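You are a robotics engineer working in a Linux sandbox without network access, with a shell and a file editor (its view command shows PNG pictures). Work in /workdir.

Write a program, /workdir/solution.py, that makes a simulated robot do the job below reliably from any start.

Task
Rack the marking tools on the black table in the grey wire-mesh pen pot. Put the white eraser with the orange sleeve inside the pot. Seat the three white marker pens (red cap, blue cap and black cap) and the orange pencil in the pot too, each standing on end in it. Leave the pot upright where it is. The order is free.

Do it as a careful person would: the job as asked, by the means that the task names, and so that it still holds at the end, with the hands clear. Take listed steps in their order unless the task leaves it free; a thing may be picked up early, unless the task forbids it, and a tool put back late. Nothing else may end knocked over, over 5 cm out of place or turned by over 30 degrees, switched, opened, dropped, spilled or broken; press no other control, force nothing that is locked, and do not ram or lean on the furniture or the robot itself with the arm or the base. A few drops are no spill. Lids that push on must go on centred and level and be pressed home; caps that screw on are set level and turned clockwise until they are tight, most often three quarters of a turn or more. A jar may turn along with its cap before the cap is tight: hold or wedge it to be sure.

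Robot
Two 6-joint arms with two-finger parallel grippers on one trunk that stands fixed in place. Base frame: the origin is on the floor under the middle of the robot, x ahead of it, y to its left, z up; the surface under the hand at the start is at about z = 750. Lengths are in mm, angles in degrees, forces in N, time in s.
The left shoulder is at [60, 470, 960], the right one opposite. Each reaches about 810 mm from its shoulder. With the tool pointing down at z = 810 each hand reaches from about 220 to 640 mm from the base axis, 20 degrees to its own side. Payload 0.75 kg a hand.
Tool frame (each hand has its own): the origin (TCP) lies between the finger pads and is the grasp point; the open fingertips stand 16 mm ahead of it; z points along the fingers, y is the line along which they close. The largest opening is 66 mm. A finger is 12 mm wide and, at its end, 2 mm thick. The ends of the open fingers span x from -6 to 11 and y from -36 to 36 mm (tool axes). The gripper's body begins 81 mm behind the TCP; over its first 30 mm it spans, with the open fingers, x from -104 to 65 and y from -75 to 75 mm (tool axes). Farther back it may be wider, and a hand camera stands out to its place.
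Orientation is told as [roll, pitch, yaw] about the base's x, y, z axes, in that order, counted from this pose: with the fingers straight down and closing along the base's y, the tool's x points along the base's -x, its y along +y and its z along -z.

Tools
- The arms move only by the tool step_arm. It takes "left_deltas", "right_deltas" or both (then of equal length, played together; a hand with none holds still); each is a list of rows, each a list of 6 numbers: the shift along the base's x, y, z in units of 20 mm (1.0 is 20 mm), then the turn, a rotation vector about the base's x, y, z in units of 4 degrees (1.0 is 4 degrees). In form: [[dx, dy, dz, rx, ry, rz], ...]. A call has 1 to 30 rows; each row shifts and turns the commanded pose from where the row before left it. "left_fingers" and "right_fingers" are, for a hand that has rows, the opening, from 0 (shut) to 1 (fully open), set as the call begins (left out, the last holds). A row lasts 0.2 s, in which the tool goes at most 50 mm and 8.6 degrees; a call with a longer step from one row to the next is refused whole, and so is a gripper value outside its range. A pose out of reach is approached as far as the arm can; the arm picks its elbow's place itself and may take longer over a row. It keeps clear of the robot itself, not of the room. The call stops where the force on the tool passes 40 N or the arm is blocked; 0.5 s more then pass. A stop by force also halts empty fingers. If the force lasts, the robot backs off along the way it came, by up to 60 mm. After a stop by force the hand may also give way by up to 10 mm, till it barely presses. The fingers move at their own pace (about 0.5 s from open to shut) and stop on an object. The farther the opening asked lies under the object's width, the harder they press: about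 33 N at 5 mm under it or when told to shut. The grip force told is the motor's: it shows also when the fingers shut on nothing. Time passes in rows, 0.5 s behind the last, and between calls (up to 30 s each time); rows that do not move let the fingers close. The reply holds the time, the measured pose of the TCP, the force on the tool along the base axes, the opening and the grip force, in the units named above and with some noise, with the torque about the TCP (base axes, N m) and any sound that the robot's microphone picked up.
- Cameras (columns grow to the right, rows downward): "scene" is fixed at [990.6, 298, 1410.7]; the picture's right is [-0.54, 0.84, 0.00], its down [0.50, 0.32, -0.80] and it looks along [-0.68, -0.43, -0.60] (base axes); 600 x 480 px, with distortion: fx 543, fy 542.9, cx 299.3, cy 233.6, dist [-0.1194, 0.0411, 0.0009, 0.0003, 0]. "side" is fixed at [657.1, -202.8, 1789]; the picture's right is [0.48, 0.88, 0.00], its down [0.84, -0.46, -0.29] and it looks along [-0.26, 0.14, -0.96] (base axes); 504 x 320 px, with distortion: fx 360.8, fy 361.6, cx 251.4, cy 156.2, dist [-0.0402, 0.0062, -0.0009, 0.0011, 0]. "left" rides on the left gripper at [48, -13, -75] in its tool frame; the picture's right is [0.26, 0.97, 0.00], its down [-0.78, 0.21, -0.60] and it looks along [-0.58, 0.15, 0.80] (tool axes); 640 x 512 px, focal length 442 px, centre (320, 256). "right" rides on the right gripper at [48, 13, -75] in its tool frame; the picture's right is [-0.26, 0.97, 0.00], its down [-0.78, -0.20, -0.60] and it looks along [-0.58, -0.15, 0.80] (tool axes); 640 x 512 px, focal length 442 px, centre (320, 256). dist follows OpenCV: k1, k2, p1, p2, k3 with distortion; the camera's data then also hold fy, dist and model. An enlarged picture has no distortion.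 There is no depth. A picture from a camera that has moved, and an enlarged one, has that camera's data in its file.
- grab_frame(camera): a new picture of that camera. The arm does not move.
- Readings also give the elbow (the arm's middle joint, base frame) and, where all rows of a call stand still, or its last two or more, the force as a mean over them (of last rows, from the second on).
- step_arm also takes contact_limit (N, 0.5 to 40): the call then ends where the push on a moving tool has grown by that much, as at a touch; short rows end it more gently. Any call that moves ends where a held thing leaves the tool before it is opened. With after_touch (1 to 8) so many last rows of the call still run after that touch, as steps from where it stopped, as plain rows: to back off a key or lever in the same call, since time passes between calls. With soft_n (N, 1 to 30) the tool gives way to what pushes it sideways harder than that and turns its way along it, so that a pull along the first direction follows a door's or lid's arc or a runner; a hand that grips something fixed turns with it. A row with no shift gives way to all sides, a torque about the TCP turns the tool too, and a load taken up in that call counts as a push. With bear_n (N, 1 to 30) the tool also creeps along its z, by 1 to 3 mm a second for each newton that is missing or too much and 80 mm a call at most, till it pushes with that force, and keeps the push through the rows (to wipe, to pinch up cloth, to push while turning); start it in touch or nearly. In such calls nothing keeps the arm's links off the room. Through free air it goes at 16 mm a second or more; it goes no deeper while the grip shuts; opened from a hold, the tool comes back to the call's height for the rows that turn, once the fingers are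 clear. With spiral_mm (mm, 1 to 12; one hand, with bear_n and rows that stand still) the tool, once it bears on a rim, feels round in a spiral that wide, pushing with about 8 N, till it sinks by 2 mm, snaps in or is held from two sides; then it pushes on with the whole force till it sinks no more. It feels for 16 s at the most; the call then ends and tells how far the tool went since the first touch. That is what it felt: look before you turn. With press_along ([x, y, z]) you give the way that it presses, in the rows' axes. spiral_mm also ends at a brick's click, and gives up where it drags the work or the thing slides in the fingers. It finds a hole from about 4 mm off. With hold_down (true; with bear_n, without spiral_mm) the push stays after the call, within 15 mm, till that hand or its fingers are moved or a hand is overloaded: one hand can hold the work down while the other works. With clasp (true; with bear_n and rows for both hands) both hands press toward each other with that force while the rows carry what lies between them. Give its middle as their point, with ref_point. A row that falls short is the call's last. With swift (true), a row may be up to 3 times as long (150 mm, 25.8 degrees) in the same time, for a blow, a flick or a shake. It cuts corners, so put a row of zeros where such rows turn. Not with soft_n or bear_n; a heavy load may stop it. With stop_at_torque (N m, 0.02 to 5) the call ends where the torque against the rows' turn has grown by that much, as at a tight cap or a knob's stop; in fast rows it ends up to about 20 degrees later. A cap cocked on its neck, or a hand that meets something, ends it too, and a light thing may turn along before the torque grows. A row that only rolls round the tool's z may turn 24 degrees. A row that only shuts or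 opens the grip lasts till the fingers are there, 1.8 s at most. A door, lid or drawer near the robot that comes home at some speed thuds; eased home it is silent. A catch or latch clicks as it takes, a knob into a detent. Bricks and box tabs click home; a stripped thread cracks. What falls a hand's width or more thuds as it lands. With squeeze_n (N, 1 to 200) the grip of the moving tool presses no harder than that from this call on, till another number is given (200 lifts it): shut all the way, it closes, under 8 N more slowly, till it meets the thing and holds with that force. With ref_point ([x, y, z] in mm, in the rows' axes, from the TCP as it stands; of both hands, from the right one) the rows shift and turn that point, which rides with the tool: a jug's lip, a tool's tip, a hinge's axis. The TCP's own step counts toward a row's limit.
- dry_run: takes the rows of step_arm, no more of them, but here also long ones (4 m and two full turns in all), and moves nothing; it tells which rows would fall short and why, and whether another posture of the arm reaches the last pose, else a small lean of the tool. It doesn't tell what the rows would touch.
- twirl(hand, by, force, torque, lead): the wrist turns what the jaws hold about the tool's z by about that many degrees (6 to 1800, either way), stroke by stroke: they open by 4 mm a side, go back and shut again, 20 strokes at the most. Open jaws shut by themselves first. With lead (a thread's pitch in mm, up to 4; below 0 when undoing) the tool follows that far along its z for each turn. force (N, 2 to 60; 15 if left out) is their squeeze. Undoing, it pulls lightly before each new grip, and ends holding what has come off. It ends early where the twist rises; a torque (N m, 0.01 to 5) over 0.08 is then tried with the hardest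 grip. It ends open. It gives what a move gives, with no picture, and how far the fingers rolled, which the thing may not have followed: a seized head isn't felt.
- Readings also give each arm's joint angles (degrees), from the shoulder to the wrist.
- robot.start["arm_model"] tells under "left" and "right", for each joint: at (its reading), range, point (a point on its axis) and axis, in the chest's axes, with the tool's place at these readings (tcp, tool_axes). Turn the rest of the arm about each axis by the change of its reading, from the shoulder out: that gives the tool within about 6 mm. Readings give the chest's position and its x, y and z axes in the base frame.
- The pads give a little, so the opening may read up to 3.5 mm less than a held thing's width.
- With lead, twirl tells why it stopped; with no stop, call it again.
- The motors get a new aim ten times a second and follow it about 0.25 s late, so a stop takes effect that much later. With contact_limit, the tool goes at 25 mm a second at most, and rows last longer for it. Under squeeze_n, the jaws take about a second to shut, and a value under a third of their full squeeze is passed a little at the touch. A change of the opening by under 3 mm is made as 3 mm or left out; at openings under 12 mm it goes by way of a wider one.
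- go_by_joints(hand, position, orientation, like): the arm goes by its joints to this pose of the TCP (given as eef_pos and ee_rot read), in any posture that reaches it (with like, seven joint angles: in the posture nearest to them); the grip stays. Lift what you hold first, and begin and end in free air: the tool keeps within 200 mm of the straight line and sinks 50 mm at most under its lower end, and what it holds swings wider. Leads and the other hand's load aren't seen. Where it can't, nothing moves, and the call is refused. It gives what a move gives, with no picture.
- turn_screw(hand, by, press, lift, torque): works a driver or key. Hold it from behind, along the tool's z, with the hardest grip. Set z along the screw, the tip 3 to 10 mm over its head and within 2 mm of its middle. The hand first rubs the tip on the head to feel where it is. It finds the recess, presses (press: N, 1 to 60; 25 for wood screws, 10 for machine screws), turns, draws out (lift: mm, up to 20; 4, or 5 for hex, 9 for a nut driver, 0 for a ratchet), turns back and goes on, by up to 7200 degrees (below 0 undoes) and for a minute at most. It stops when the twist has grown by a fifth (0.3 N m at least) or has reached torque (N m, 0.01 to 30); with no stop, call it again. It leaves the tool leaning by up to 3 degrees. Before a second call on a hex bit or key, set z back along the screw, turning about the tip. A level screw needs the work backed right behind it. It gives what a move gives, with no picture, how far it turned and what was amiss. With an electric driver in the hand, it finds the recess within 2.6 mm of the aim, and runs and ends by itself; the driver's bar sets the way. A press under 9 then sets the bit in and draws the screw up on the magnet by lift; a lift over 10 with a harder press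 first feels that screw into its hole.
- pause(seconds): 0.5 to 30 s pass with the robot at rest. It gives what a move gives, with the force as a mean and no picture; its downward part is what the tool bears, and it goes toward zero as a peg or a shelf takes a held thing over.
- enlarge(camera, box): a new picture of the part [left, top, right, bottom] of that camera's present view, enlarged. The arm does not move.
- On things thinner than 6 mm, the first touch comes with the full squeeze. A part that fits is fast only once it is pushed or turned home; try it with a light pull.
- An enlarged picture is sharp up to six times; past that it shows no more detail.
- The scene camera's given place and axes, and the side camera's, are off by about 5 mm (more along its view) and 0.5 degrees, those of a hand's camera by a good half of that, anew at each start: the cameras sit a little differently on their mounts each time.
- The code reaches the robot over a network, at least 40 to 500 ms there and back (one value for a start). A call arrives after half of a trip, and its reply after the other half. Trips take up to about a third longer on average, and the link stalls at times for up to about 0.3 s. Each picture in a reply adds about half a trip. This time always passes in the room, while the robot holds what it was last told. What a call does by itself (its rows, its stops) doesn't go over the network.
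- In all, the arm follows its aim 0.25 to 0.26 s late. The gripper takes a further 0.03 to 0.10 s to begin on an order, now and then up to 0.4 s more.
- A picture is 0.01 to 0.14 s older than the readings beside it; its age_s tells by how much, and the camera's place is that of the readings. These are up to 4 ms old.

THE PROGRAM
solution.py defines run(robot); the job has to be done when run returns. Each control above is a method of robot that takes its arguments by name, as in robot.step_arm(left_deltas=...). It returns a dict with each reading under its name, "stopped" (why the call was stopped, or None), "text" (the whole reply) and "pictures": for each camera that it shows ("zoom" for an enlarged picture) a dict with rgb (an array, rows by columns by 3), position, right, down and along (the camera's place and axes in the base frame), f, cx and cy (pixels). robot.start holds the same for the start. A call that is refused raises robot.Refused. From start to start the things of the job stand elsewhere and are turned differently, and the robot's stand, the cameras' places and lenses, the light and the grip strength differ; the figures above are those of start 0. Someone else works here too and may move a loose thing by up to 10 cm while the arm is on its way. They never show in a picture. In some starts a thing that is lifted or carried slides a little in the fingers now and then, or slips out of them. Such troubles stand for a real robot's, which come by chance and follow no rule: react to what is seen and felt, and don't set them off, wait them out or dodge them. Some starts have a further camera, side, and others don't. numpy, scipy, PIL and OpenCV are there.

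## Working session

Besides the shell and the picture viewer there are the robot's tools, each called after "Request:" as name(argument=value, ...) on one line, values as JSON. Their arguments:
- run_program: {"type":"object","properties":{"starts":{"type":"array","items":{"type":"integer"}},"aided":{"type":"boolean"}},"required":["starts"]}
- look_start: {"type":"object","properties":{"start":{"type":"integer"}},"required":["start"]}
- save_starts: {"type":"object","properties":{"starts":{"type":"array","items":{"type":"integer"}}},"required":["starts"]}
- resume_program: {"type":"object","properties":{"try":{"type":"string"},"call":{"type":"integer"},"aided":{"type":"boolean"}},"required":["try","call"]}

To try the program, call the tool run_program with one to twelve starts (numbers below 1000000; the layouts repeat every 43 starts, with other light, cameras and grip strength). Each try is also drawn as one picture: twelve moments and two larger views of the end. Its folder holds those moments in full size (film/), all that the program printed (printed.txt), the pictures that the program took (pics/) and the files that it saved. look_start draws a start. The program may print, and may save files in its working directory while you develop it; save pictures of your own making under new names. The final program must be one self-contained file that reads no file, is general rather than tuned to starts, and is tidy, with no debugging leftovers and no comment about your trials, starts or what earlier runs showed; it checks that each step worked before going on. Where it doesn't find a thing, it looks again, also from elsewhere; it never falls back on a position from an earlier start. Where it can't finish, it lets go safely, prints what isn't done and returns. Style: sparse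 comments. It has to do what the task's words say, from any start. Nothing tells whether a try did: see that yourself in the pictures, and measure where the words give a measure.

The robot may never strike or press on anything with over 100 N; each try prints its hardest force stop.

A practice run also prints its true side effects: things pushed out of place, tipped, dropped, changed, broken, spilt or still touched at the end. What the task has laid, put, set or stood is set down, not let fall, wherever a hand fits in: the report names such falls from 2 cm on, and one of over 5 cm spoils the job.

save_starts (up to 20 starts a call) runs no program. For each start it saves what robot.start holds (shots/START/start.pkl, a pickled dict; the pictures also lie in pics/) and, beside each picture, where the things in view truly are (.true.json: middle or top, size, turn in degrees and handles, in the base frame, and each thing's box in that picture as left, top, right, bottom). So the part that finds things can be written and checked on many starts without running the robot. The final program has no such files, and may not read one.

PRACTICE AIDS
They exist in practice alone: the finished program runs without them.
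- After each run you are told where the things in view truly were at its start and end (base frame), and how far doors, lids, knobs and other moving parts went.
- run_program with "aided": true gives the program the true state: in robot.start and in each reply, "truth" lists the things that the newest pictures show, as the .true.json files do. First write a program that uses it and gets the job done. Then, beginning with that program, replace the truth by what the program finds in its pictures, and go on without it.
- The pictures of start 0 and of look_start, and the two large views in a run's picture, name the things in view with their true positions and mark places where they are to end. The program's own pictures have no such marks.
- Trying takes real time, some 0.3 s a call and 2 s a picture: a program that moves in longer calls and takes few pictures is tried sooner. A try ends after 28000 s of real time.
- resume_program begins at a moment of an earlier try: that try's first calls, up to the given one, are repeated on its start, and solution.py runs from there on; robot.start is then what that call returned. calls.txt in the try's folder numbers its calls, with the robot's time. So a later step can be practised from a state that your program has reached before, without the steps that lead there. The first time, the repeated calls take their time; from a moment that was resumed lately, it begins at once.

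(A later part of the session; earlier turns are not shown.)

```bash
cd /workdir/dev && cat g_arm.py h_eyes.py
```

```text
# ---------------------------------------------------------------- moving

SAG = np.radians([0, 1.05, 0.38, 0.43, 0.13, 0])
PLAY, PLAY_UNDER_LOAD = np.radians([0.14, 0.36, 0.37, 0.14, 0.17, 0.15]), np.radians([0, 0.59, 0, 0, 0, 0])
FULL_OPENING = 66.0


class Setback(Exception):
    pass


def eased(count):
    t = np.arange(1, count + 1) / count
    return t * t * (3 - 2 * t)


def between(start, goal, lift, t):
    """A way between two postures, on which the shoulder rises by lift."""
    return start + t * t * (3 - 2 * t) * (goal - start) - vec(0, lift * math.sin(math.pi * t), 0, 0, 0, 0)


class Arms:
    """Drives the arms by their joints, allowing for their sag and for the friction that makes them lag."""

    def __init__(self, robot, belief):
        self.robot, self.belief = robot, belief
        self.read, self.opening, self.borne, self.adrift = {}, {}, {}, set(HANDS)
        self.trim = {hand: np.zeros(6) for hand in HANDS}
        self.note(robot.start)
        self.command = {hand: chain(hand, q - SAG * loads(q))[2] for hand, q in belief.q.items()}
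        for hand in HANDS:
            belief.mount[hand] = self.read[hand].inv() @ View(robot.start["pictures"][hand], hand).told

    def note(self, reply):
        for hand in HANDS:
            R = Rotation.from_euler("xyz", reply[hand + "_ee_rot"], degrees=True).as_matrix() @ DOWN
            self.read[hand], self.opening[hand] = Pose(reply[hand + "_eef_pos"], R), reply[hand + "_gripper_width"]
            self.borne[hand] = reply[hand + "_ft_force"][2]
            q = solve(hand, self.read[hand])
            if q is not None:
                self.belief.arm_at(hand, q)

    def jump(self, hand, q):
        """A free move by the robot's own planner, after which the commanded pose is known exactly."""
        tool, side = chain(hand, q)[2], -SIDE[hand]
        like = np.degrees([side * q[0], q[1], 0, q[2], side * q[3], q[4], side * q[5]])
        angles = Rotation.from_matrix(tool.R @ DOWN).as_euler("xyz", degrees=True)
        reply = self.robot.go_by_joints(hand=hand, position=tool.p.tolist(), orientation=angles.tolist(), like=like.tolist())
        self.note(reply)
        self.command[hand] = self.read[hand] if reply["stopped"] else tool
        if not reply["stopped"]:
            self.adrift.discard(hand)

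    def send(self, hand, tools, opening=None):
        """Plays commanded poses; returns why the arm stopped, if it did."""
        rows, last = [], self.command[hand]
        for tool in tools:
            d = tool.minus(last)
            parts = int(max(norm(d[:3]) / 48, norm(d[3:]) / rad(8.4))) + 1
            rows += [(np.r_[d[:3] / 20, np.degrees(d[3:]) / 4] / parts).tolist()] * parts
            last = tool
        fingers = {} if opening is None else {hand + "_fingers": min(opening / FULL_OPENING, 1.0)}
        for first in range(0, len(rows), 30):
            reply = self.robot.step_arm(**{hand + "_deltas": rows[first:first + 30]}, **fingers)
            self.note(reply)
            if reply["stopped"]:
                self.command[hand] = self.read[hand]
                self.adrift.add(hand)
                return reply["stopped"]
        self.command[hand] = last
        return None

    def follow(self, hand, path, opening=None):
        """Takes the joints along these readings, and trims later commands by how far they fall short."""
        q, aim, trim = self.belief.q[hand], solve(hand, self.command[hand]), self.trim[hand]
        lead = np.zeros(6) if aim is None else aim - q + SAG * loads(q) - trim
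        tools = []
        for goal in path:
            play = PLAY + PLAY_UNDER_LOAD * np.abs(loads(goal))
            lead, q = np.clip(np.clip(lead, -play, play) + 15 * (goal - q), -play, play), goal
            tools.append(chain(hand, q - SAG * loads(q) + trim + lead)[2])
        stopped = self.send(hand, tools, opening)
        if not stopped:
            self.trim[hand] = np.clip(trim + 0.25 * np.clip(q - self.belief.q[hand], -rad(0.8), rad(0.8)), -rad(1.5), rad(1.5))
        return stopped

    def swing(self, hand, goal, lift, slowness=1.0, opening=None):
        """Moves through the joints' own space; returns why it stopped, if it did."""
        q = self.belief.q[hand]
        tools = [chain(hand, between(q, goal, lift, t))[2] for t in np.linspace(0, 1, 9)]
        steps = np.array([b.minus(a) for a, b in zip(tools, tools[1:])])
        size = np.maximum(norm(steps[:, :3], axis=1) / 26, norm(steps[:, 3:], axis=1) / rad(5.5)).sum()
        return self.follow(hand, [between(q, goal, lift, t) for t in eased(int(slowness * size) + 3)], opening)

    def line(self, hand, goal, pace=12.0):
        """Moves the tool straight to a true pose; returns why it stopped, if it did."""
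        start = self.belief.tool(hand)
        d = goal.minus(start)
        count = int(max(norm(d[:3]), 150 * norm(d[3:])) / pace) + 2
        path = [self.belief.joints(hand, start.toward(goal, t)) for t in eased(count)]
        if any(q is None for q in path):
            raise Setback(f"the {hand} arm can't go straight there")
        return self.follow(hand, path)

    def go(self, hand, goal, within=4.0, points=((0, 0, 10),), pace=12.0):
        """Moves straight and corrects until these points of the tool frame are near their goals; returns the miss."""
        miss = math.inf
        for attempt in range(5):
            stopped = self.line(hand, goal, pace / (1 + attempt))
            if stopped and "force" not in stopped:
                raise Setback(f"the {hand} arm stopped: {stopped}")
            off = self.belief.tool(hand)(points) - goal(points)
            before, miss = miss, norm(off * (1, 1, 0.6), axis=1).max()
            high = off[:, 2].min()
            held_up = high > 4 and self.borne[hand] > 15 or high > 7 and attempt > 1 and miss > 0.7 * before
            if miss < within or held_up and not stopped:
                break
        return miss

    def touch_down(self, hand, goal):
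        """Sinks the last millimetres in small steps, until the table bears the fingers, and then eases off."""
        self.line(hand, goal.moved(3.5 * UP), 3)
        touch = max(10, self.borne[hand] + 3.5)
        for height in (1.5, -0.5, -2.5, -4.5):
            before = self.command[hand]
            if self.belief.tool(hand).p[2] < goal.p[2] - 2 or self.line(hand, goal.moved(height * UP), 3):
                break
            if self.borne[hand] > touch:
                self.send(hand, [before])
                break

    def rest(self, hand):
        self.send(hand, [self.command[hand]] * 4)

    def grip(self, hand, opening):
        """A stop by force halts the fingers too, so the order is then given again."""
        for _ in range(3):
            if not self.send(hand, [self.command[hand]] * 4, opening):
                break
        return self.opening[hand]



# ---------------------------------------------------------------- looking

ENOUGH = {"pot": 0.2, "eraser": 0.5, "pencil": 0.42, "red marker": 0.42, "blue marker": 0.42, "black marker": 0.33}
FAVOUR = 0.12
HELD = spread(3, 0.5, 3, 1, 4, 1)
LOOSE = spread(3, 3, 2, 4, 4, 4)
FLOOR = TABLE + POT.floor
PINCH = vec(2, 0, 10)


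def tinted(view, pose):
    """Whether a marker's barrel has a red or a blue cap at either end."""
    for option in (pose, twin("black marker", pose)):
        cap = strip(view, option, 28, 60, vec(-3, 0, 3))
        if cap is not None:
            r, g, b = cap.mean(0)
            if max(r - max(g, b), b - r) > 0.3 * (cap.mean() + 25):
                return True
    return False


def runs_on_white(view, name, pose):
    """Whether the white of a marker's barrel goes on over its cap or past its butt."""
    surface = pose.moved(8 * unit(np.cross(pose.R[:, 0], np.cross(view.pose.p - pose.p, pose.R[:, 0]))))
    parts = [strip(view, surface, *x, vec(-4, 0, 4), name) for x in ((-50, 10), (30, 58), (-66.5, -62.5), (-90, -74))]
    barrel, cap, butt, beyond = (math.nan if part is None else np.median(part.min(1)) for part in parts)
    return cap > 0.75 * barrel or butt > 0.75 * barrel and beyond > 0.75 * barrel


def inside(name, pose, pot, margin=0.0):
    balls = placed(SHAPES[name].balls, pose)
    low = balls[balls[:, 2] < TABLE + POT.height]
    return len(low) > 0 and (norm(low[:, :2] - pot[:2], axis=1) + low[:, 3]).max() < POT.inner + margin


def pen_guesses(name, pose, pot):
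    """Ways in which a pen may have come to stand in the pot."""
    room, (foot, top) = POT.inner - SHAPES[name].radius, ends(name, pose)
    flips = (1,) if on_end(pose) and inside(name, pose, pot, 6) else (1, -1)
    fine, coarse = (spots[norm(spots, axis=1) < room + 1] for spots in (grid(35, 3.5), grid(32, 8)))
    rim = [room * bearing(a)[:2] for a in np.radians(np.arange(0, 360, 10))]
    lines = [(a, a) for a in fine] + [((foot - pot)[:2], b) for b in fine] + [(a, b) for a in coarse for b in rim]
    for a, b in lines:
        way = unit(vec(*(b - a), POT.height - POT.floor))
        middle = vec(*(pot[:2] + a), FLOOR + 1) + way * SHAPES[name].length / 2
        for flip in flips:
            yield Pose(middle, rot_of(turn_between(top - foot, way)) @ pose.R @ np.diag([flip, flip, 1]))


def eraser_guesses(pot):
    """Ways in which the eraser may stand, lean or lie in the pot."""
    chance = np.random.default_rng(0)
    for _ in range(4500):
        pitch = chance.choice([0, math.pi / 2, -math.pi / 2, chance.uniform(-1.4, 1.4), chance.uniform(-1.4, 1.4)])
        R = rot_z(chance.uniform(0, 2 * math.pi)) @ rot_y(pitch) @ rot_of((chance.choice([0, 0, math.pi / 2]), 0, 0))
        spot = (POT.inner - 8 - 14 * math.cos(pitch)) * chance.uniform(-1, 1, 2)
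        pose = Pose((*(pot[:2] + spot), FLOOR + np.abs(R[2]) @ Eraser.half), R)
        if inside("eraser", pose, pot, -1):
            yield pose


class Eyes:
    def __init__(self, robot, belief, arms):
        self.robot, self.belief, self.arms = robot, belief, arms
        pictures = robot.start["pictures"]
        self.fixed = {camera: View(pictures[camera], camera) for camera in ("scene", "side") if camera in pictures}
        self.racked, self.facing, self.backgrounds = [], {}, {}
        self.ruled_out, self.sightings = ({name: [] for name in SHAPES} for _ in range(2))
        self.bare = self.clear = None

    def view(self, camera, about=None, reach=0):
        """A new picture, if asked enlarged about a point; None where that point is out of the picture."""
        if about is None:
            picture = self.robot.grab_frame(camera=camera)["pictures"][camera]
        else:
            wide = self.fixed[camera]
            wide.pose = self.belief.camera(wide)
            uv, half = wide.pixels(about), max(reach * wide.scale(about), 20)
            if np.any(uv < 0) or np.any(uv > wide.size):
                return None
            box = np.r_[np.maximum(uv - half, 0), np.minimum(uv + half, wide.size - 1)]
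            picture = self.robot.enlarge(camera=camera, box=[int(v) for v in box])["pictures"]["zoom"]
        view = View(picture, camera)
        if camera in HANDS:
            tool = view.told @ self.belief.mount[camera].inv()
            self.belief.arm_at(camera, solve(camera, tool))
            hide_fingers(view, tool, self.arms.opening[camera])
        self.furnish(view)
        return view

    def views(self, hand, about, reach):
        views = [self.view(hand)] + [self.view(camera, about, reach) for camera in self.fixed]
        return [view for view in views if view]

    def furnish(self, *views):
        for view in views:
            view.pose, view.blockers = self.belief.camera(view), self.belief.balls()
            for hand in HANDS:
                if hand != view.camera:
                    gripper = np.vstack([finger_balls(self.arms.opening[hand]), body_balls(hand)])
                    view.blockers[hand] = np.vstack([placed(gripper, self.belief.tool(hand)),
                                                     link_balls(hand, self.belief.q[hand])])

    def parking(self, hand):
        """The resting posture in which an arm hides the least of the table from the fixed cameras."""
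        spots = np.array([(x, y, TABLE) for x in range(240, 721, 30) for y in range(-440, 441, 40)])
        options = []
        for waist in np.radians([8, 35, 55]) * SIDE[hand]:
            tool = Pose(SHOULDER[hand] + 220 * bearing(waist) + 30 * UP, pointing(waist, 0))
            q = solve(hand, tool)
            balls = np.vstack([placed(body_balls(hand), tool), link_balls(hand, q)]) + (0, 0, 0, 20)
            hidden = sum(behind(view.told.p, spots, balls).mean() for view in self.fixed.values())
            options.append((hidden + abs(waist) / 50, q))
        return min(options, key=lambda entry: entry[0])[1]

    def plausible(self, view, name, match, pose):
        if match < ENOUGH[name] or name == "black marker" and tinted(view, pose):
            return False
        if name in CAPS and runs_on_white(view, name, pose):
            return False
        if name == "pot":
            return True
        own = placed(SHAPES[name].balls, pose)
        if any(np.mean(depths(own, balls) > 5) > 0.5 for balls in self.belief.balls([name]).values()):
            return False
        return "pot" not in self.belief.base or norm((pose.p - self.belief.pose("pot").p)[:2]) > 40

    def locate(self, view, name, reach=0):
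        """The pose in which the view shows a thing, or None; reach widens the search on the table."""
        expected, cov = self.belief.pose(name), self.belief.doubt(view, name)
        sigma = math.sqrt(np.linalg.eigvalsh(cov[:3, :3])[-1])
        if not reach and Trace(view, name, expected).in_sight() < (0.3 if sigma < 8 else 0.15):
            return None
        fixed_in_place, options = self.belief.holder[name] or name in self.racked, []
        leeway = 2 * cov + spread(1, 1, 0.5, 0.3, 0.3, 0.5)
        if fixed_in_place or sigma < 8:
            pose = refine([view], name, expected, leeway, 2 * sigma + 2)
            options.append((Trace(view, name, pose).match(), pose))
        if fixed_in_place:
            return options[0][1] if options[0][0] > 0.33 else None
        if on_end(expected):
            if not options or options[0][0] < 0.35:
                shifts = sorted(grid(min(3 * sigma + 6, 45), 3), key=norm)
                options = [pursue([view], name, [expected.moved((*shift, 0)) for shift in shifts], spread(3, 3, 2, 1, 1, 4))]
            if options[0][0] > (0.35 if sigma < 8 else 0.45):
                return options[0][1]
        if options and options[0][0] > ENOUGH[name] + 0.25:
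            return options[0][1]
        doubt = min(math.sqrt(cov[2, 2]), 8)
        if options:
            options = [(match + FAVOUR, pose) for match, pose in options]
            match, pose = slide(view, name, expected, doubt)
            options.append((match + FAVOUR / 2, pose))
        options += search(view, [name], expected.p, min(3 * sigma + 12, 90) + reach, doubt, 2)[name]
        options = [(match, pose) for match, pose in options if self.plausible(view, name, match, pose)]
        return max(options, key=lambda entry: entry[0])[1] if options else None

    def turn_about(self, view, name, pose):
        """Weighs up which way round the pencil or the black marker lies, and returns its pose in the view."""
        known = self.belief.pose(name)
        if pose.R[:, 0] @ known.R[:, 0] < 0:
            pose = twin(name, pose)
        evidence = right_way_round(view, name, pose) * min(view.scale(pose.p), 1.5)
        self.facing[name] = self.facing.get(name, 0) + float(np.clip(evidence, -3, 3))
        if self.facing[name] < 0:
            self.facing[name] *= -1
            self.belief.put(name, twin(name, known), on_table(name, 30, 15))
            pose = twin(name, pose)
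        return settle(view, name, pose, 2)[1]

    def has_moved(self, view, name, pose):
        cov = self.belief.doubt(view, name)
        floor = 1.5 + 0.3 * math.sqrt(np.diag(cov)[:3].max())
        k = [0, 1] if name == "pot" else [0, 1, 5]
        miss = pose.minus(self.belief.pose(name))
        strain = miss[k] @ np.linalg.solve((cov + spread(floor, floor, 0, 0, 0, 2))[np.ix_(k, k)], miss[k])
        return strain > 16 or name == "eraser" and norm(miss[3:5]) > 0.7

    def lay(self, name, pose, reach=40):
        if name == "pot" and name in self.belief.base:
            shift = (pose.p - self.belief.pose(name).p) * (1, 1, 0)
            for other in self.racked:
                self.belief.put(other, self.belief.pose(other).moved(shift), LOOSE)
        self.belief.put(name, resting(name, pose), on_table(name, reach, reach / 2))

    def observe(self, view, names=None, hunt=None):
        """Learns from a view and returns the things that it confirms; the small eraser is sought once the others are known."""
        belief, found = self.belief, {}
        names = names or [name for name in belief.base if name not in self.racked]
        if "eraser" in names and len(names) > 1 and not belief.holder["eraser"]:
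            return self.observe(view, [name for name in names if name != "eraser"], hunt) | self.observe(view, ["eraser"], hunt)
        self.furnish(view)
        for name in names:
            pose = self.locate(view, name, 120 if name == hunt else 0)
            if pose is None:
                continue
            if not belief.holder[name] and name not in self.racked:
                if name in ("pencil", "black marker"):
                    pose = self.turn_about(view, name, pose)
                if self.has_moved(view, name, pose):
                    self.lay(name, pose)
            found[name] = pose
        if not found or belief.learn(view, found):
            return set(found)
        for left_out in found if len(found) > 1 else ():
            rest = {name: pose for name, pose in found.items() if name != left_out}
            if belief.learn(view, rest, 25):
                return set(rest)
        return set()

    def shapes(self, names):
        return [placed(SHAPES[name].balls, self.belief.pose(name)) for name in names]

    def remember(self, view):
        self.backgrounds[view.camera] = view.without(self.shapes(self.belief.base))

    def mistaken(self, view, name, match, pose):
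        """Whether a find has been ruled out, or was there already while the real thing lay elsewhere."""
        if any(norm(pose.p - place) < 25 for place in self.ruled_out[name]):
            return True
        background = self.backgrounds.get(view.camera)
        if not background or not self.sightings[name]:
            return False
        background.pose = self.belief.camera(background)
        return Trace(background, name, pose).match() > 0.6 * match

    def candidates(self, view, names, *area):
        """For each name, the places where the view shows such a thing, apart from the things already known."""
        view = view.without(self.shapes(name for name in self.belief.base if name != "pot" or self.racked))
        return {name: [(match, pose) for match, pose in options
                       if self.plausible(view, name, match, pose) and not self.mistaken(view, name, match, pose)]
                for name, options in search(view, names, *area).items()}

    def discover(self, views, names, *area):
        """Searches views for things whose places aren't known; last for those that others are easily taken for."""
        found = {}
        for late in (False, True):
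            group = [name for name in names if (name in ("eraser", "black marker")) == late]
            finds = [(*options[0], view, name) for view in views
                     for name, options in self.candidates(view, group, *area).items() if options]
            for _, pose, view, name in sorted(finds, key=lambda find: -find[0]):
                if name not in found:
                    found[name], self.facing[name] = (view, pose), 0.3
                    self.lay(name, pose)
        for view in views:
            own = {name: pose for name, (source, pose) in found.items() if source is view}
            if own:
                self.belief.learn(view, own)

    def strays(self, view):
        """The things counted as racked that this view shows on the table."""
        return [name for name, options in self.candidates(view, self.racked).items()
                if options and options[0][0] > ENOUGH[name] + 0.1]

    def lose(self, name, for_good=False):
        """Forgets a thing's place, and shuns it if told to or if the thing was never seen there from near."""
        place = self.belief.pose(name).p
        if for_good:
            self.sightings[name].clear()
        if all(norm(place - other) > 25 for other in self.sightings[name]):
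            self.ruled_out[name].append(place)
        self.belief.drop(name)

    def map_table(self, view):
        bare, littered = clutter_of(view, self.shapes(self.belief.base))
        self.bare, self.clear = Margin(bare), Margin(~littered)

    def confirm(self, hand, name):
        """False if a camera has the thing's place in sight, yet none finds it there."""
        in_sight = False
        for camera in [hand, *self.fixed]:
            view = self.view(camera, None if camera == hand else self.belief.pose(name).p, 120)
            if view and name in self.observe(view):
                return True
            in_sight |= bool(view) and Trace(view, name, self.belief.pose(name)).in_sight() > 0.4
        return not in_sight

    def check_grip(self, views, name):
        """Finds how a held thing sits in the fingers, however it may have slid; returns all that the views confirm."""
        belief = self.belief
        hand = belief.holder[name]
        tool, grip = belief.tool(hand), belief.own_pose(name)
        guesses = [grip] + [Pose(PINCH, rot_y(a)) @ Pose(-PINCH) @ grip @ Pose((slide, 0, 0))
                            for a in np.radians(np.arange(-44, 45, 2)) for slide in range(-24, 25, 6)]
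        guesses = [tool @ guess for guess in guesses if abs(guess.inv()(PINCH)[0]) < SHAPES[name].length / 2 + 4]
        axes = np.kron(np.eye(2), tool.R)
        self.furnish(*views)
        score, pose = pursue(views, name, guesses or [tool @ grip], axes @ (HELD + spread(0, 1, 0, 0, 0, 0)) @ axes.T)
        if score > 0.28:
            belief.put(name, squared(name, tool.inv() @ pose), HELD, hand)
        return set().union(*(self.observe(view) for view in views))

    def check_racked(self, views, name, thorough=False, enough=0.25):
        """Finds how a thing stands in the pot; False if it isn't seen there."""
        belief = self.belief
        pose, pot = belief.pose(name), belief.pose("pot").p
        others = np.vstack([balls for other, balls in belief.balls([name]).items() if other in self.racked] + [[(0, 0, 0, 1)]])

        def allowed(option):
            return inside(name, option, pot, 4) and depths(placed(SHAPES[name].balls, option), others).max() < 6

        self.furnish(*views)
        score, found = pursue(views, name, [pose], LOOSE, allowed)
        if thorough or score < 0.4:
            guesses = eraser_guesses(pot) if name == "eraser" else pen_guesses(name, pose, pot)
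            score, found = pursue(views, name, [pose] + [guess for guess in guesses if allowed(guess)], LOOSE, allowed)
        if score < enough:
            return False
        belief.put(name, found, spread(1.5, 1.5, 1.5, 2, 2, 2))
        return True
```

```bash
cd /workdir/dev && cat i_plan.py
```

```text
# ---------------------------------------------------------------- planning

STAND_FRONT, STAND_TOP = 178, 845
AZIMUTHS = np.radians(np.arange(-165, 181, 15))
SAFE_LOW, SAFE_HIGH = vec(305, -400), vec(590, 300)


class Room:
    """What the hands have to keep clear of."""

    def __init__(self, belief, skip=(), bumps=()):
        self.pot = belief.pose("pot").p if "pot" in belief.base else None
        self.balls = np.vstack([*belief.balls(skip).values(), *bumps, (0, 0, 0, 1.0)])

    def gap(self, balls, table=True):
        (x, y, z), r = balls[:, :3].T, balls[:, 3]
        gaps = [np.maximum(x - STAND_FRONT, z - STAND_TOP), np.maximum(np.hypot(x - 60, np.abs(y) - 470) - 100, z - 1000),
                (cdist(balls[:, :3], self.balls[:, :3]) - self.balls[:, 3]).min(1)]
        if table:
            gaps.append(z - TABLE)
        if self.pot is not None:
            gaps.append(wall_gap(x - self.pot[0], y - self.pot[1], z))
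        return float((np.min(gaps, 0) - r).min())

    def veiled(self, eye, points):
        """The share of these points on the table that the eye sees only through the pot."""
        if self.pot is None or not len(points):
            return 0.0
        t = np.linspace(0, POT.height / (eye[2] - TABLE), 12)[:, None, None]
        return (norm((points + t * (eye - points) - self.pot)[..., :2], axis=2) < POT.radius + 5).any(0).mean()

    def arm_gap(self, hand, q, tool, carried=None):
        balls = [finger_balls(FULL_OPENING), body_balls(hand)] + ([] if carried is None else [carried])
        return self.gap(np.vstack([placed(np.vstack(balls), tool), link_balls(hand, q)]))


def wall_gap(x, y, z):
    across = np.hypot(x, y) - (POT.radius + POT.inner) / 2
    return np.hypot(across, np.maximum(z - TABLE - POT.height + 1.7, 0)) - 1.8


def route(belief, hand, goal, room, carried=None):
    """How far the shoulder has to rise on the way to a posture."""
    start, ts = belief.q[hand], np.linspace(0, 1, 25)
    best = (-math.inf, 0)
    for lift in np.radians([0, 5, 10, 16, 24, 34, 46]):
        path = [between(start, goal, lift, t) for t in ts]
        gaps = np.array([room.arm_gap(hand, q, belief.tool(hand, q=q), carried) for q in path])
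        wanted = np.minimum(35, np.minimum(gaps[0] - 4 + 150 * ts, gaps[-1] - 4 + 150 * (1 - ts)))
        best = max(best, (min((gaps - wanted).min(), 0), -lift))
        if best[0] >= 0:
            break
    return -best[1]


def viewpoint(belief, hand, target, azimuth, tilt, distance, rolled=False, watched=()):
    """The posture nearest to the wished one from which the hand's camera sees a target past the fingers."""
    best, room = (math.inf, None), Room(belief)
    for turn in np.radians([0, 20, -20, 45, -45, 75, -75, 110, -110, 150, -150]):
        for more in np.radians([0, 15, -20, 30, 45]):
            for farther in (0, 50, 110, 190):
                R = pointing(azimuth + turn, tilt + more) @ rot_z(math.pi * rolled)
                ray = vec(48, 0, -75) + (distance + farther) * vec(-0.4, 0, 0.92)
                tool = Pose(target - R @ ray, R)
                q = belief.joints(hand, tool)
                cost = abs(turn) + 1.5 * abs(more) + farther / 120 + awkwardness(q)
                cost += 4 * room.veiled(tool(vec(48, 0, -75)), watched)
                if cost < best[0] and room.arm_gap(hand, q, tool) > 45:
                    best = (cost, q)
    return best[1]


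def grip_width(name, grip):
    return 2 * float(SHAPES[name].half @ np.abs(grip.R[1]))


def squared(name, grip):
    """The grip as the closing fingers leave it: centred and flat against the pads."""
    k = 1 + np.argmax(np.abs(grip.R[1, 1:]))
    turn = turn_between(grip.R[:, k] * np.sign(grip.R[1, k]), vec(0, 1, 0))
    turned = Pose(PINCH, rot_of(turn)) @ grip.moved(-PINCH)
    return Pose(turned.p * (1, 0, 1), turned.R)


def foot_of(name, grip):
    """The free end of a held thing and the direction from it to the fingers, in the tool frame."""
    back = grip.R[:, 0] * -math.copysign(1, grip.p @ grip.R[:, 0])
    return grip.p - back * SHAPES[name].length / 2, back


def slant_of(name, grip):
    back = foot_of(name, grip)[1]
    return math.atan2(back[0], -back[2])


class Grasp:
    """The pose of a thing in the tool frame as the fingers reach it, and where it is to go next."""

    def __init__(self, name, grip, cost, goal, opening=None):
        self.name, self.grip, self.cost, self.goal = name, grip, cost, goal
        self.width = grip_width(name, squared(name, grip))
        self.opening = opening or self.width + 16

    def tool(self, pose):
        return pose @ self.grip.inv()


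def side_grasp(name, pose, cost, goal, end, tilt, inset, rolled=False, lean=0, skew=0):
    """The tool points along a lying thing, or skew to it, with its fingertips on the table at inset from one end."""
    along = -end * unit(pose.R[:, 0] * (1, 1, 0))
    across, ahead, sine = np.cross(UP, along), bearing(heading(along) + rad(skew)), math.sin(rad(skew))
    width, height = 2 * SHAPES[name].half @ np.abs(across @ pose.R), 2 * (pose.p[2] - TABLE)
    rear = height * (1 if name == "eraser" else 0.75) * math.tan(rad(tilt + (20 if rolled else 13)))
    front = 11 * math.cos(rad(tilt))
    opening = (width + 16 - max(abs(skew) / 7, abs(lean) / 3) + (rear + front) * abs(sine)) / math.cos(rad(skew))
    rise = (opening + width) / 2 * math.sin(rad(abs(lean))) / (0.45 * height)
    leaning = rot_of(ahead * rad(lean))
    R = leaning @ pointing(heading(ahead), rad(tilt)) @ rot_z(math.pi * rolled)
    spot = pose.p - along * (SHAPES[name].length / 2 - inset) + across * sine * (rear - front) / 2
    tool = Pose(spot - R @ vec(-3 if rolled else 8, 0, 16), R)
    tool = tool.moved(leaning[:, 2] * (TABLE - placed(finger_points(opening), tool)[:, 2].min()) / leaning[2, 2])
    holds = rise < (1.5 if name == "eraser" else 1) and opening <= FULL_OPENING
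    return Grasp(name, tool.inv() @ pose, cost + 1.5 * rise ** 3 + (skew / 30) ** 2 if holds else math.inf, goal, opening)


def top_grip(pose, way, tilt, rolled):
    """The tool takes the standing eraser from above, across its thin side."""
    R = pointing(heading(way * pose.R[:, 1]), rad(tilt)) @ rot_z(math.pi * rolled)
    return Pose(pose.p + (Eraser.half[0] - 9) * UP - R @ vec(2.5, 0, 16), R).inv() @ pose


def onward_grasps(name, pose):
    """Grasps by one end, from which a thing goes into the pot or, if it is the lying eraser, onto its end."""
    if on_end(pose):
        return [Grasp(name, top_grip(pose, way, tilt, rolled), 0.3 * rolled, "pot")
                for way in (1, -1) for tilt in (16, 8, 23, 0, 31, 40) for rolled in (False, True)]
    if name == "eraser":
        return [side_grasp(name, pose, abs(tilt - 42) / 30, "stand", end, tilt, 9)
                for end in (1, -1) for tilt in (42, 48, 35)]
    return [side_grasp(name, pose, abs(tilt - 40) / 60, "pot", end, tilt, 22 if name == "pencil" and end > 0 else 13)
            for end in (1, -1) for tilt in (40, 47, 32, 24)]


def relay_grasps(name, pose, tilts=(0, 12, 24, 36, 47), leans=(0, 8), skews=(0, 20)):
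    """Grasps that serve only to lay a thing down in a handier place."""
    if on_end(pose):
        return [Grasp(name, top_grip(pose, way, tilt, rolled), tilt / 60, "stand")
                for way in (1, -1) for tilt in tilts for rolled in (False, True)]
    middle = SHAPES[name].length / 2
    leans, skews = ({sign * angle for angle in angles for sign in (1, -1)} for angles in (leans, skews))
    ways = itertools.product((1, -1), tilts, (middle, 0.3 * middle + 2), (False, True), leans, skews)
    return [side_grasp(name, pose, 0.3 * rolled + 0.4 * (inset < middle) + abs(tilt - 12) / 80, "lay", end, tilt, inset, rolled, lean, skew)
            for end, tilt, inset, rolled, lean, skew in ways if abs(skew) < 2 * inset]


class Placing:
    """Where a held thing is set down, the line along which it comes, and how far it keeps aside while it passes the rim."""

    def __init__(self, cost=math.inf, pose=None, way=UP, goal="pot", aside=0 * UP):
        self.cost, self.pose, self.way, self.goal, self.aside = cost, pose, way, goal, aside

    def tool(self, grip, height=0.0):
        return (self.pose @ grip.inv()).moved(self.way * height / self.way[2] + self.aside * (height > 60))


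def line_gaps(room, feet, leans, radius):
    """The room about pens that stand at these places from the pot's middle, with these slopes."""
    near = room.balls[norm(room.balls[:, :2] - room.pot[:2], axis=1) < 70] - (*room.pot[:2], FLOOR, 0)
    gap = POT.inner - radius - np.maximum(norm(feet, axis=1), norm(feet + leans * (POT.height - POT.floor), axis=1))
    feet, ways = np.c_[feet, 0 * gap], unit(np.c_[leans + 0 * feet, 0 * gap + 1])
    for ball in near:
        gap = np.minimum(gap, norm(np.cross(ball[:3] - feet, ways), axis=1) - ball[3] - radius)
    return gap


def free_lines(name, room, later):
    """Feet on the pot's floor and directions along which a pen goes in, with their costs."""
    r, depth = SHAPES[name].radius, POT.height - POT.floor
    spots = grid(32.5, 2.5)
    upright = line_gaps(room, spots, 0, r)
    spots = spots[(upright > min(upright.max() - 2, -6)) & (norm(spots, axis=1) < POT.inner - r - 0.5)]
    leans = np.array([(0, 0)] + [math.tan(rad(lean)) * bearing(rad(a))[:2] for lean in (4, 8, 12, 16) for a in range(0, 360, 30)])
    cost = np.zeros(len(spots))
    if later:
        others = grid(25, 5)
        others = others[norm(others, axis=1) < 26]
        kept = np.minimum(line_gaps(room, others, 0, 9), (cdist(spots, others) - 18) / 3)
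        if later > 1:
            kept = np.minimum(np.minimum(kept[:, :, None], kept[:, None]), (cdist(others, others) - 18) / 3).max(2)
        cost = 0.2 * np.maximum(5.5 - kept.max(1), 0) ** 2
    feet, cost, leans = np.repeat(spots, len(leans), 0), np.repeat(cost, len(leans)), np.tile(leans, (len(spots), 1))
    gap, steep, top = line_gaps(room, feet, leans, r), norm(leans, axis=1), feet + leans * depth
    ahead = (top * unit(leans)).sum(1)
    topple = np.sqrt(np.maximum(ahead ** 2 + (POT.inner - r) ** 2 - (top ** 2).sum(1), 0)) - ahead
    if name == "pencil":
        cost += np.where(steep > 0.1, 0.06 * topple + 1 - ahead / (norm(top, axis=1) + 1), 3)
    else:
        cost += np.where(steep > 0.1, 1 + 0.06 * topple, 8 * steep)
    cost += 0.25 * np.maximum(5.5 - gap, 0) ** 2
    if later:
        shoulder = min(SHOULDER.values(), key=lambda s: norm(s - room.pot))
        cost += 0.04 * (25 - feet @ unit(unit((room.pot - shoulder)[:2]) + (0.5, 0)))
    order = np.argsort(cost)
    kinds = np.c_[np.round(feet / 7.5), np.round(top / 12)][order]
    order = order[np.sort(np.unique(kinds, axis=0, return_index=True)[1])][:120]
    return [(cost[k] - cost.min(), vec(*(feet[k] + room.pot[:2]), FLOOR), unit(np.r_[leans[k], 1]))
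            for k in order if gap[k] > min(gap.max() - 2, 0.5)]


class Planner:
    """Chooses grasps and placings for one thing, as the room stands now."""

    def __init__(self, eyes, name, bumps):
        self.belief, self.name, self.room = eyes.belief, name, Room(eyes.belief, [name], bumps)
        self.bare, self.clear, self.known = eyes.bare, eyes.clear, {}
        later = sum("marker" in other and other not in eyes.racked and other != name for other in TOOLS)
        self.lines = None if name == "eraser" else free_lines(name, self.room, later)

    def hand_cost(self, hand, tool, opening, way=UP, rises=(0, 25, 60)):
        """Awkwardness and closeness to other things, in a pose and on the way down to it."""
        tools = [tool.moved(rise * way) for rise in rises]
        joints, cost = [], 0.0
        for raised in tools:
            joints.append(self.belief.joints(hand, raised))
            cost += awkwardness(joints[-1]) * 1.4 / len(rises)
            if cost == math.inf:
                return cost
        fingers = finger_points(opening)
        roomy = 6 if norm((tool.p - self.room.pot)[:2]) < 50 else 12
        for raised, q in zip(tools, joints):
            tips = self.room.gap(placed(fingers, raised), table=False)
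            body = self.room.gap(np.vstack([placed(body_balls(hand), raised), link_balls(hand, q)])) if tips > 1.5 else 0
            if body < 6:
                return math.inf
            cost += max(0, 1 - tips / roomy) + max(0, 1 - body / 20)
        low = placed(fingers, tool)
        low = low[low[:, 2] < TABLE + 9]
        return cost + (3 * max(0, 1 - self.clear(low).min() / 8) if len(low) else 0)

    def eraser_into_pot(self, hand, grip):
        """The eraser stays upright while the fingers take it as far down as they fit."""
        opening = grip_width("eraser", grip) + 5
        foot, back = foot_of("eraser", grip)
        R = pointing(0, slant_of("eraser", grip)) @ rot_z(math.pi)
        R = rot_of(turn_between(R @ back, UP)) @ R
        points = placed(np.vstack([finger_points(opening), placed(Eraser.balls, grip)]), Pose(-R @ foot, R))
        options = {}
        for x, y in grid(24, 1.5)[np.abs(grid(24, 1.5)[:, 1]) < 5]:
            for drop in range(0, 43, 3):
                across, z = np.hypot(points[:, 0] + x, points[:, 1] + y), points[:, 2] + FLOOR + drop
                gap = (np.where((across > POT.inner) & (z < TABLE + POT.height), -9, wall_gap(across, 0, z)) - points[:, 3]).min()
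                if gap > 1.6:
                    cost = drop / 4 + 0.25 * max(4 - gap, 0) ** 2 + (20 - abs(x)) / 25
                    options.setdefault((x // 8, drop // 9), []).append((cost, x, y, drop))
        best = Placing()
        for cost, x, y, drop in sorted(map(min, options.values())):
            slope = np.clip(R[0, 2] / R[2, 2], (-17 - x) / POT.height, (17 - x) / POT.height)
            for azimuth in AZIMUTHS if best.pose is None else ():
                tool = Pose(self.room.pot * (1, 1, 0), rot_z(azimuth)) @ Pose(vec(x, y, FLOOR + drop) - R @ foot, R)
                way = unit(slope * bearing(azimuth) + UP)
                total = cost + self.hand_cost(hand, tool, opening, way, (0, 15, 135))
                swept = np.vstack([placed(Eraser.balls, (tool @ grip).moved(rise * way)) for rise in (0, 60)])
                if total < best.cost and depths(swept, self.room.balls).max() < -1:
                    best = Placing(total, tool @ grip, way)
        return best

    def pen_into_pot(self, hand, grip):
        foot, back = foot_of(self.name, grip)
        options = []
        for azimuth in AZIMUTHS:
            R = pointing(azimuth, slant_of(self.name, grip)) @ rot_z(math.pi)
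            if min(awkwardness(self.belief.joints(hand, Pose(self.room.pot + 60 * UP + x * bearing(azimuth) - R @ foot, R)))
                   for x in (0, -25)) < 3:
                options += [(cost + drop / 6, R, spot + way * drop, way) for cost, spot, way in self.lines for drop in (0, 7, 14)]
        best = Placing()
        for cost, R, spot, way in sorted(options, key=lambda entry: entry[0]):
            if cost > best.cost - 0.1:
                break
            R = rot_of(turn_between(R @ back, way)) @ R
            tool = Pose(spot - R @ foot, R)
            cost += self.hand_cost(hand, tool, grip_width(self.name, grip) + 8, way, (0, 25, 150))
            if cost < best.cost:
                shifts = grid(8, 1)
                gaps = line_gaps(self.room, (spot - self.room.pot)[:2] + shifts, way[:2] / way[2], SHAPES[self.name].radius)
                aside = shifts[np.argmax(np.minimum(gaps, 11) - 0.1 * norm(shifts, axis=1))]
                best = Placing(cost, tool @ grip, way, aside=np.r_[aside, 0])
        return best

    def onto_table(self, hand, grip, goal):
        """A bare spot from which the thing is easily taken further, lying or standing."""
        name, slant = self.name, slant_of(self.name, grip)
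        if goal == "stand":
            R = pointing(0, slant) @ rot_z(math.pi)
        else:
            R = pointing(0, -slant % math.pi - math.pi / 2)
        rest = resting(name, Pose(R=R @ grip.R))
        if name != "eraser":
            rest = Pose(rest.p, rot_of(turn_between(R @ grip.R[:, 0], rest.R[:, 0])) @ R @ grip.R)
        opening = grip_width(name, grip) + 10
        rest = rest.moved(UP * max(0, TABLE - 1 - placed(finger_points(opening), rest @ grip.inv())[:, 2].min()))
        spots = grid(420, 30) + (450, 0)
        spots = spots[((spots > SAFE_LOW) & (spots < SAFE_HIGH)).all(1)]
        options, here = [], self.belief.pose(name).p
        for azimuth in AZIMUTHS:
            balls = placed(SHAPES[name].balls, Pose(R=rot_z(azimuth) @ rest.R))[:, :2] + spots[:, None]
            others = cdist(balls.reshape(-1, 2), self.room.balls[:, :2]).min(1).reshape(len(spots), -1) - 9
            margin = np.min([self.bare(balls), others, norm(balls - self.room.pot[:2], axis=2) - POT.radius - 15,
                             (balls - SAFE_LOW).min(2) + 40, (SAFE_HIGH - balls).min(2) + 40], (0, 2)) - SHAPES[name].radius
            cost = 2.5 * np.maximum(1 - margin / 45, 0) + norm(spots - here[:2], axis=1) / 400
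            options += [(c, azimuth, *spot) for c, spot in zip(cost[margin > 14], spots[margin > 14])]
        best, nexts = Placing(), onward_grasps(name, resting(name, rest))
        least = min(grasp.cost + self.onward_cost(taker, grasp, True) for taker in HANDS for grasp in nexts)
        tried = 0
        for cost, azimuth, x, y in sorted(options):
            if cost + least > best.cost - 0.5 - tried / 100 or least == math.inf:
                break
            pose = Pose((x, y, 0), rot_z(azimuth)) @ rest
            cost += self.hand_cost(hand, pose @ grip.inv(), opening)
            if cost < best.cost:
                tried += 1
                cost += self.best_grasp(resting(name, pose), nexts, best.cost - cost, rough=True)[0]
                if cost < best.cost:
                    best = Placing(cost, pose, UP, goal)
        return best

    def placing(self, hand, grip, goal):
        if goal != "pot":
            return self.onto_table(hand, grip, goal)
        return self.eraser_into_pot(hand, grip) if self.name == "eraser" else self.pen_into_pot(hand, grip)

    def onward_cost(self, hand, grasp, rough):
        grip = squared(self.name, grasp.grip)
        if grasp.goal != "pot" and rough:
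            distances = {side: norm(self.room.pot - SHOULDER[side]) for side in HANDS}
            return 1 + min((distances[hand] - min(distances.values())) / 25, 2)
        if grasp.goal != "pot":
            return self.placing(hand, grip, grasp.goal).cost
        key = (hand, *np.round(foot_of(self.name, grip)[0]))
            self.known[key] = self.placing(hand, grip, "pot").cost

    def best_grasp(self, pose, grasps, bound=math.inf, rough=False, tries=8):
        options = [(grasp.cost + self.hand_cost(hand, grasp.tool(pose), grasp.opening), hand, grasp)
                   for hand in HANDS for grasp in grasps if grasp.cost < bound]
        best = (math.inf, None, None)
        for cost, hand, grasp in sorted(options, key=lambda entry: entry[0]):
            if cost >= min(best[0], bound) or tries <= 0 and best[1]:
                break
            turned = placed(SHAPES[self.name].balls, grasp.tool(pose) @ squared(self.name, grasp.grip))
            if self.room.gap(turned, table=False) < min(self.room.gap(placed(SHAPES[self.name].balls, pose), table=False), 5) - 3:
                continue
            tries -= 1
            cost += self.onward_cost(hand, grasp, rough)
            if cost < best[0]:
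                best = (cost, hand, grasp)
        return best

    def grasp(self, failed, relays):
        """The hand and the grasp, if any, that bring the thing into the pot most surely, shunning grasps that failed."""
        pose = self.belief.pose(self.name)

        def fresh(grasps):
            for grasp in grasps:
                tool = grasp.tool(pose)
                grasp.cost += 2 * sum(norm(tool.p - other.p) < 20 and norm(tool.minus(other)[3:]) < 0.5 for other in failed)
            return grasps

        direct = fresh(onward_grasps(self.name, pose))
        cost, hand, grasp = self.best_grasp(pose, direct, tries=2 if direct[0].goal != "pot" else 8)
        detour = 2.5 + 3 * relays
        for tolerable, angles in ((1, ()), (5, ((0, 8, 16, 24, 32, 40, 45, 49, 52), (0, 6, 12, 16), (0, 10, 20, 30, 38)))):
            if cost > detour + tolerable:
                other = self.best_grasp(pose, fresh(relay_grasps(self.name, pose, *angles)), cost - detour, tries=1)
                if other[0] + detour < cost:
                    cost, hand, grasp = other[0] + detour, *other[1:]
        self.cost = cost
        return hand, grasp
```

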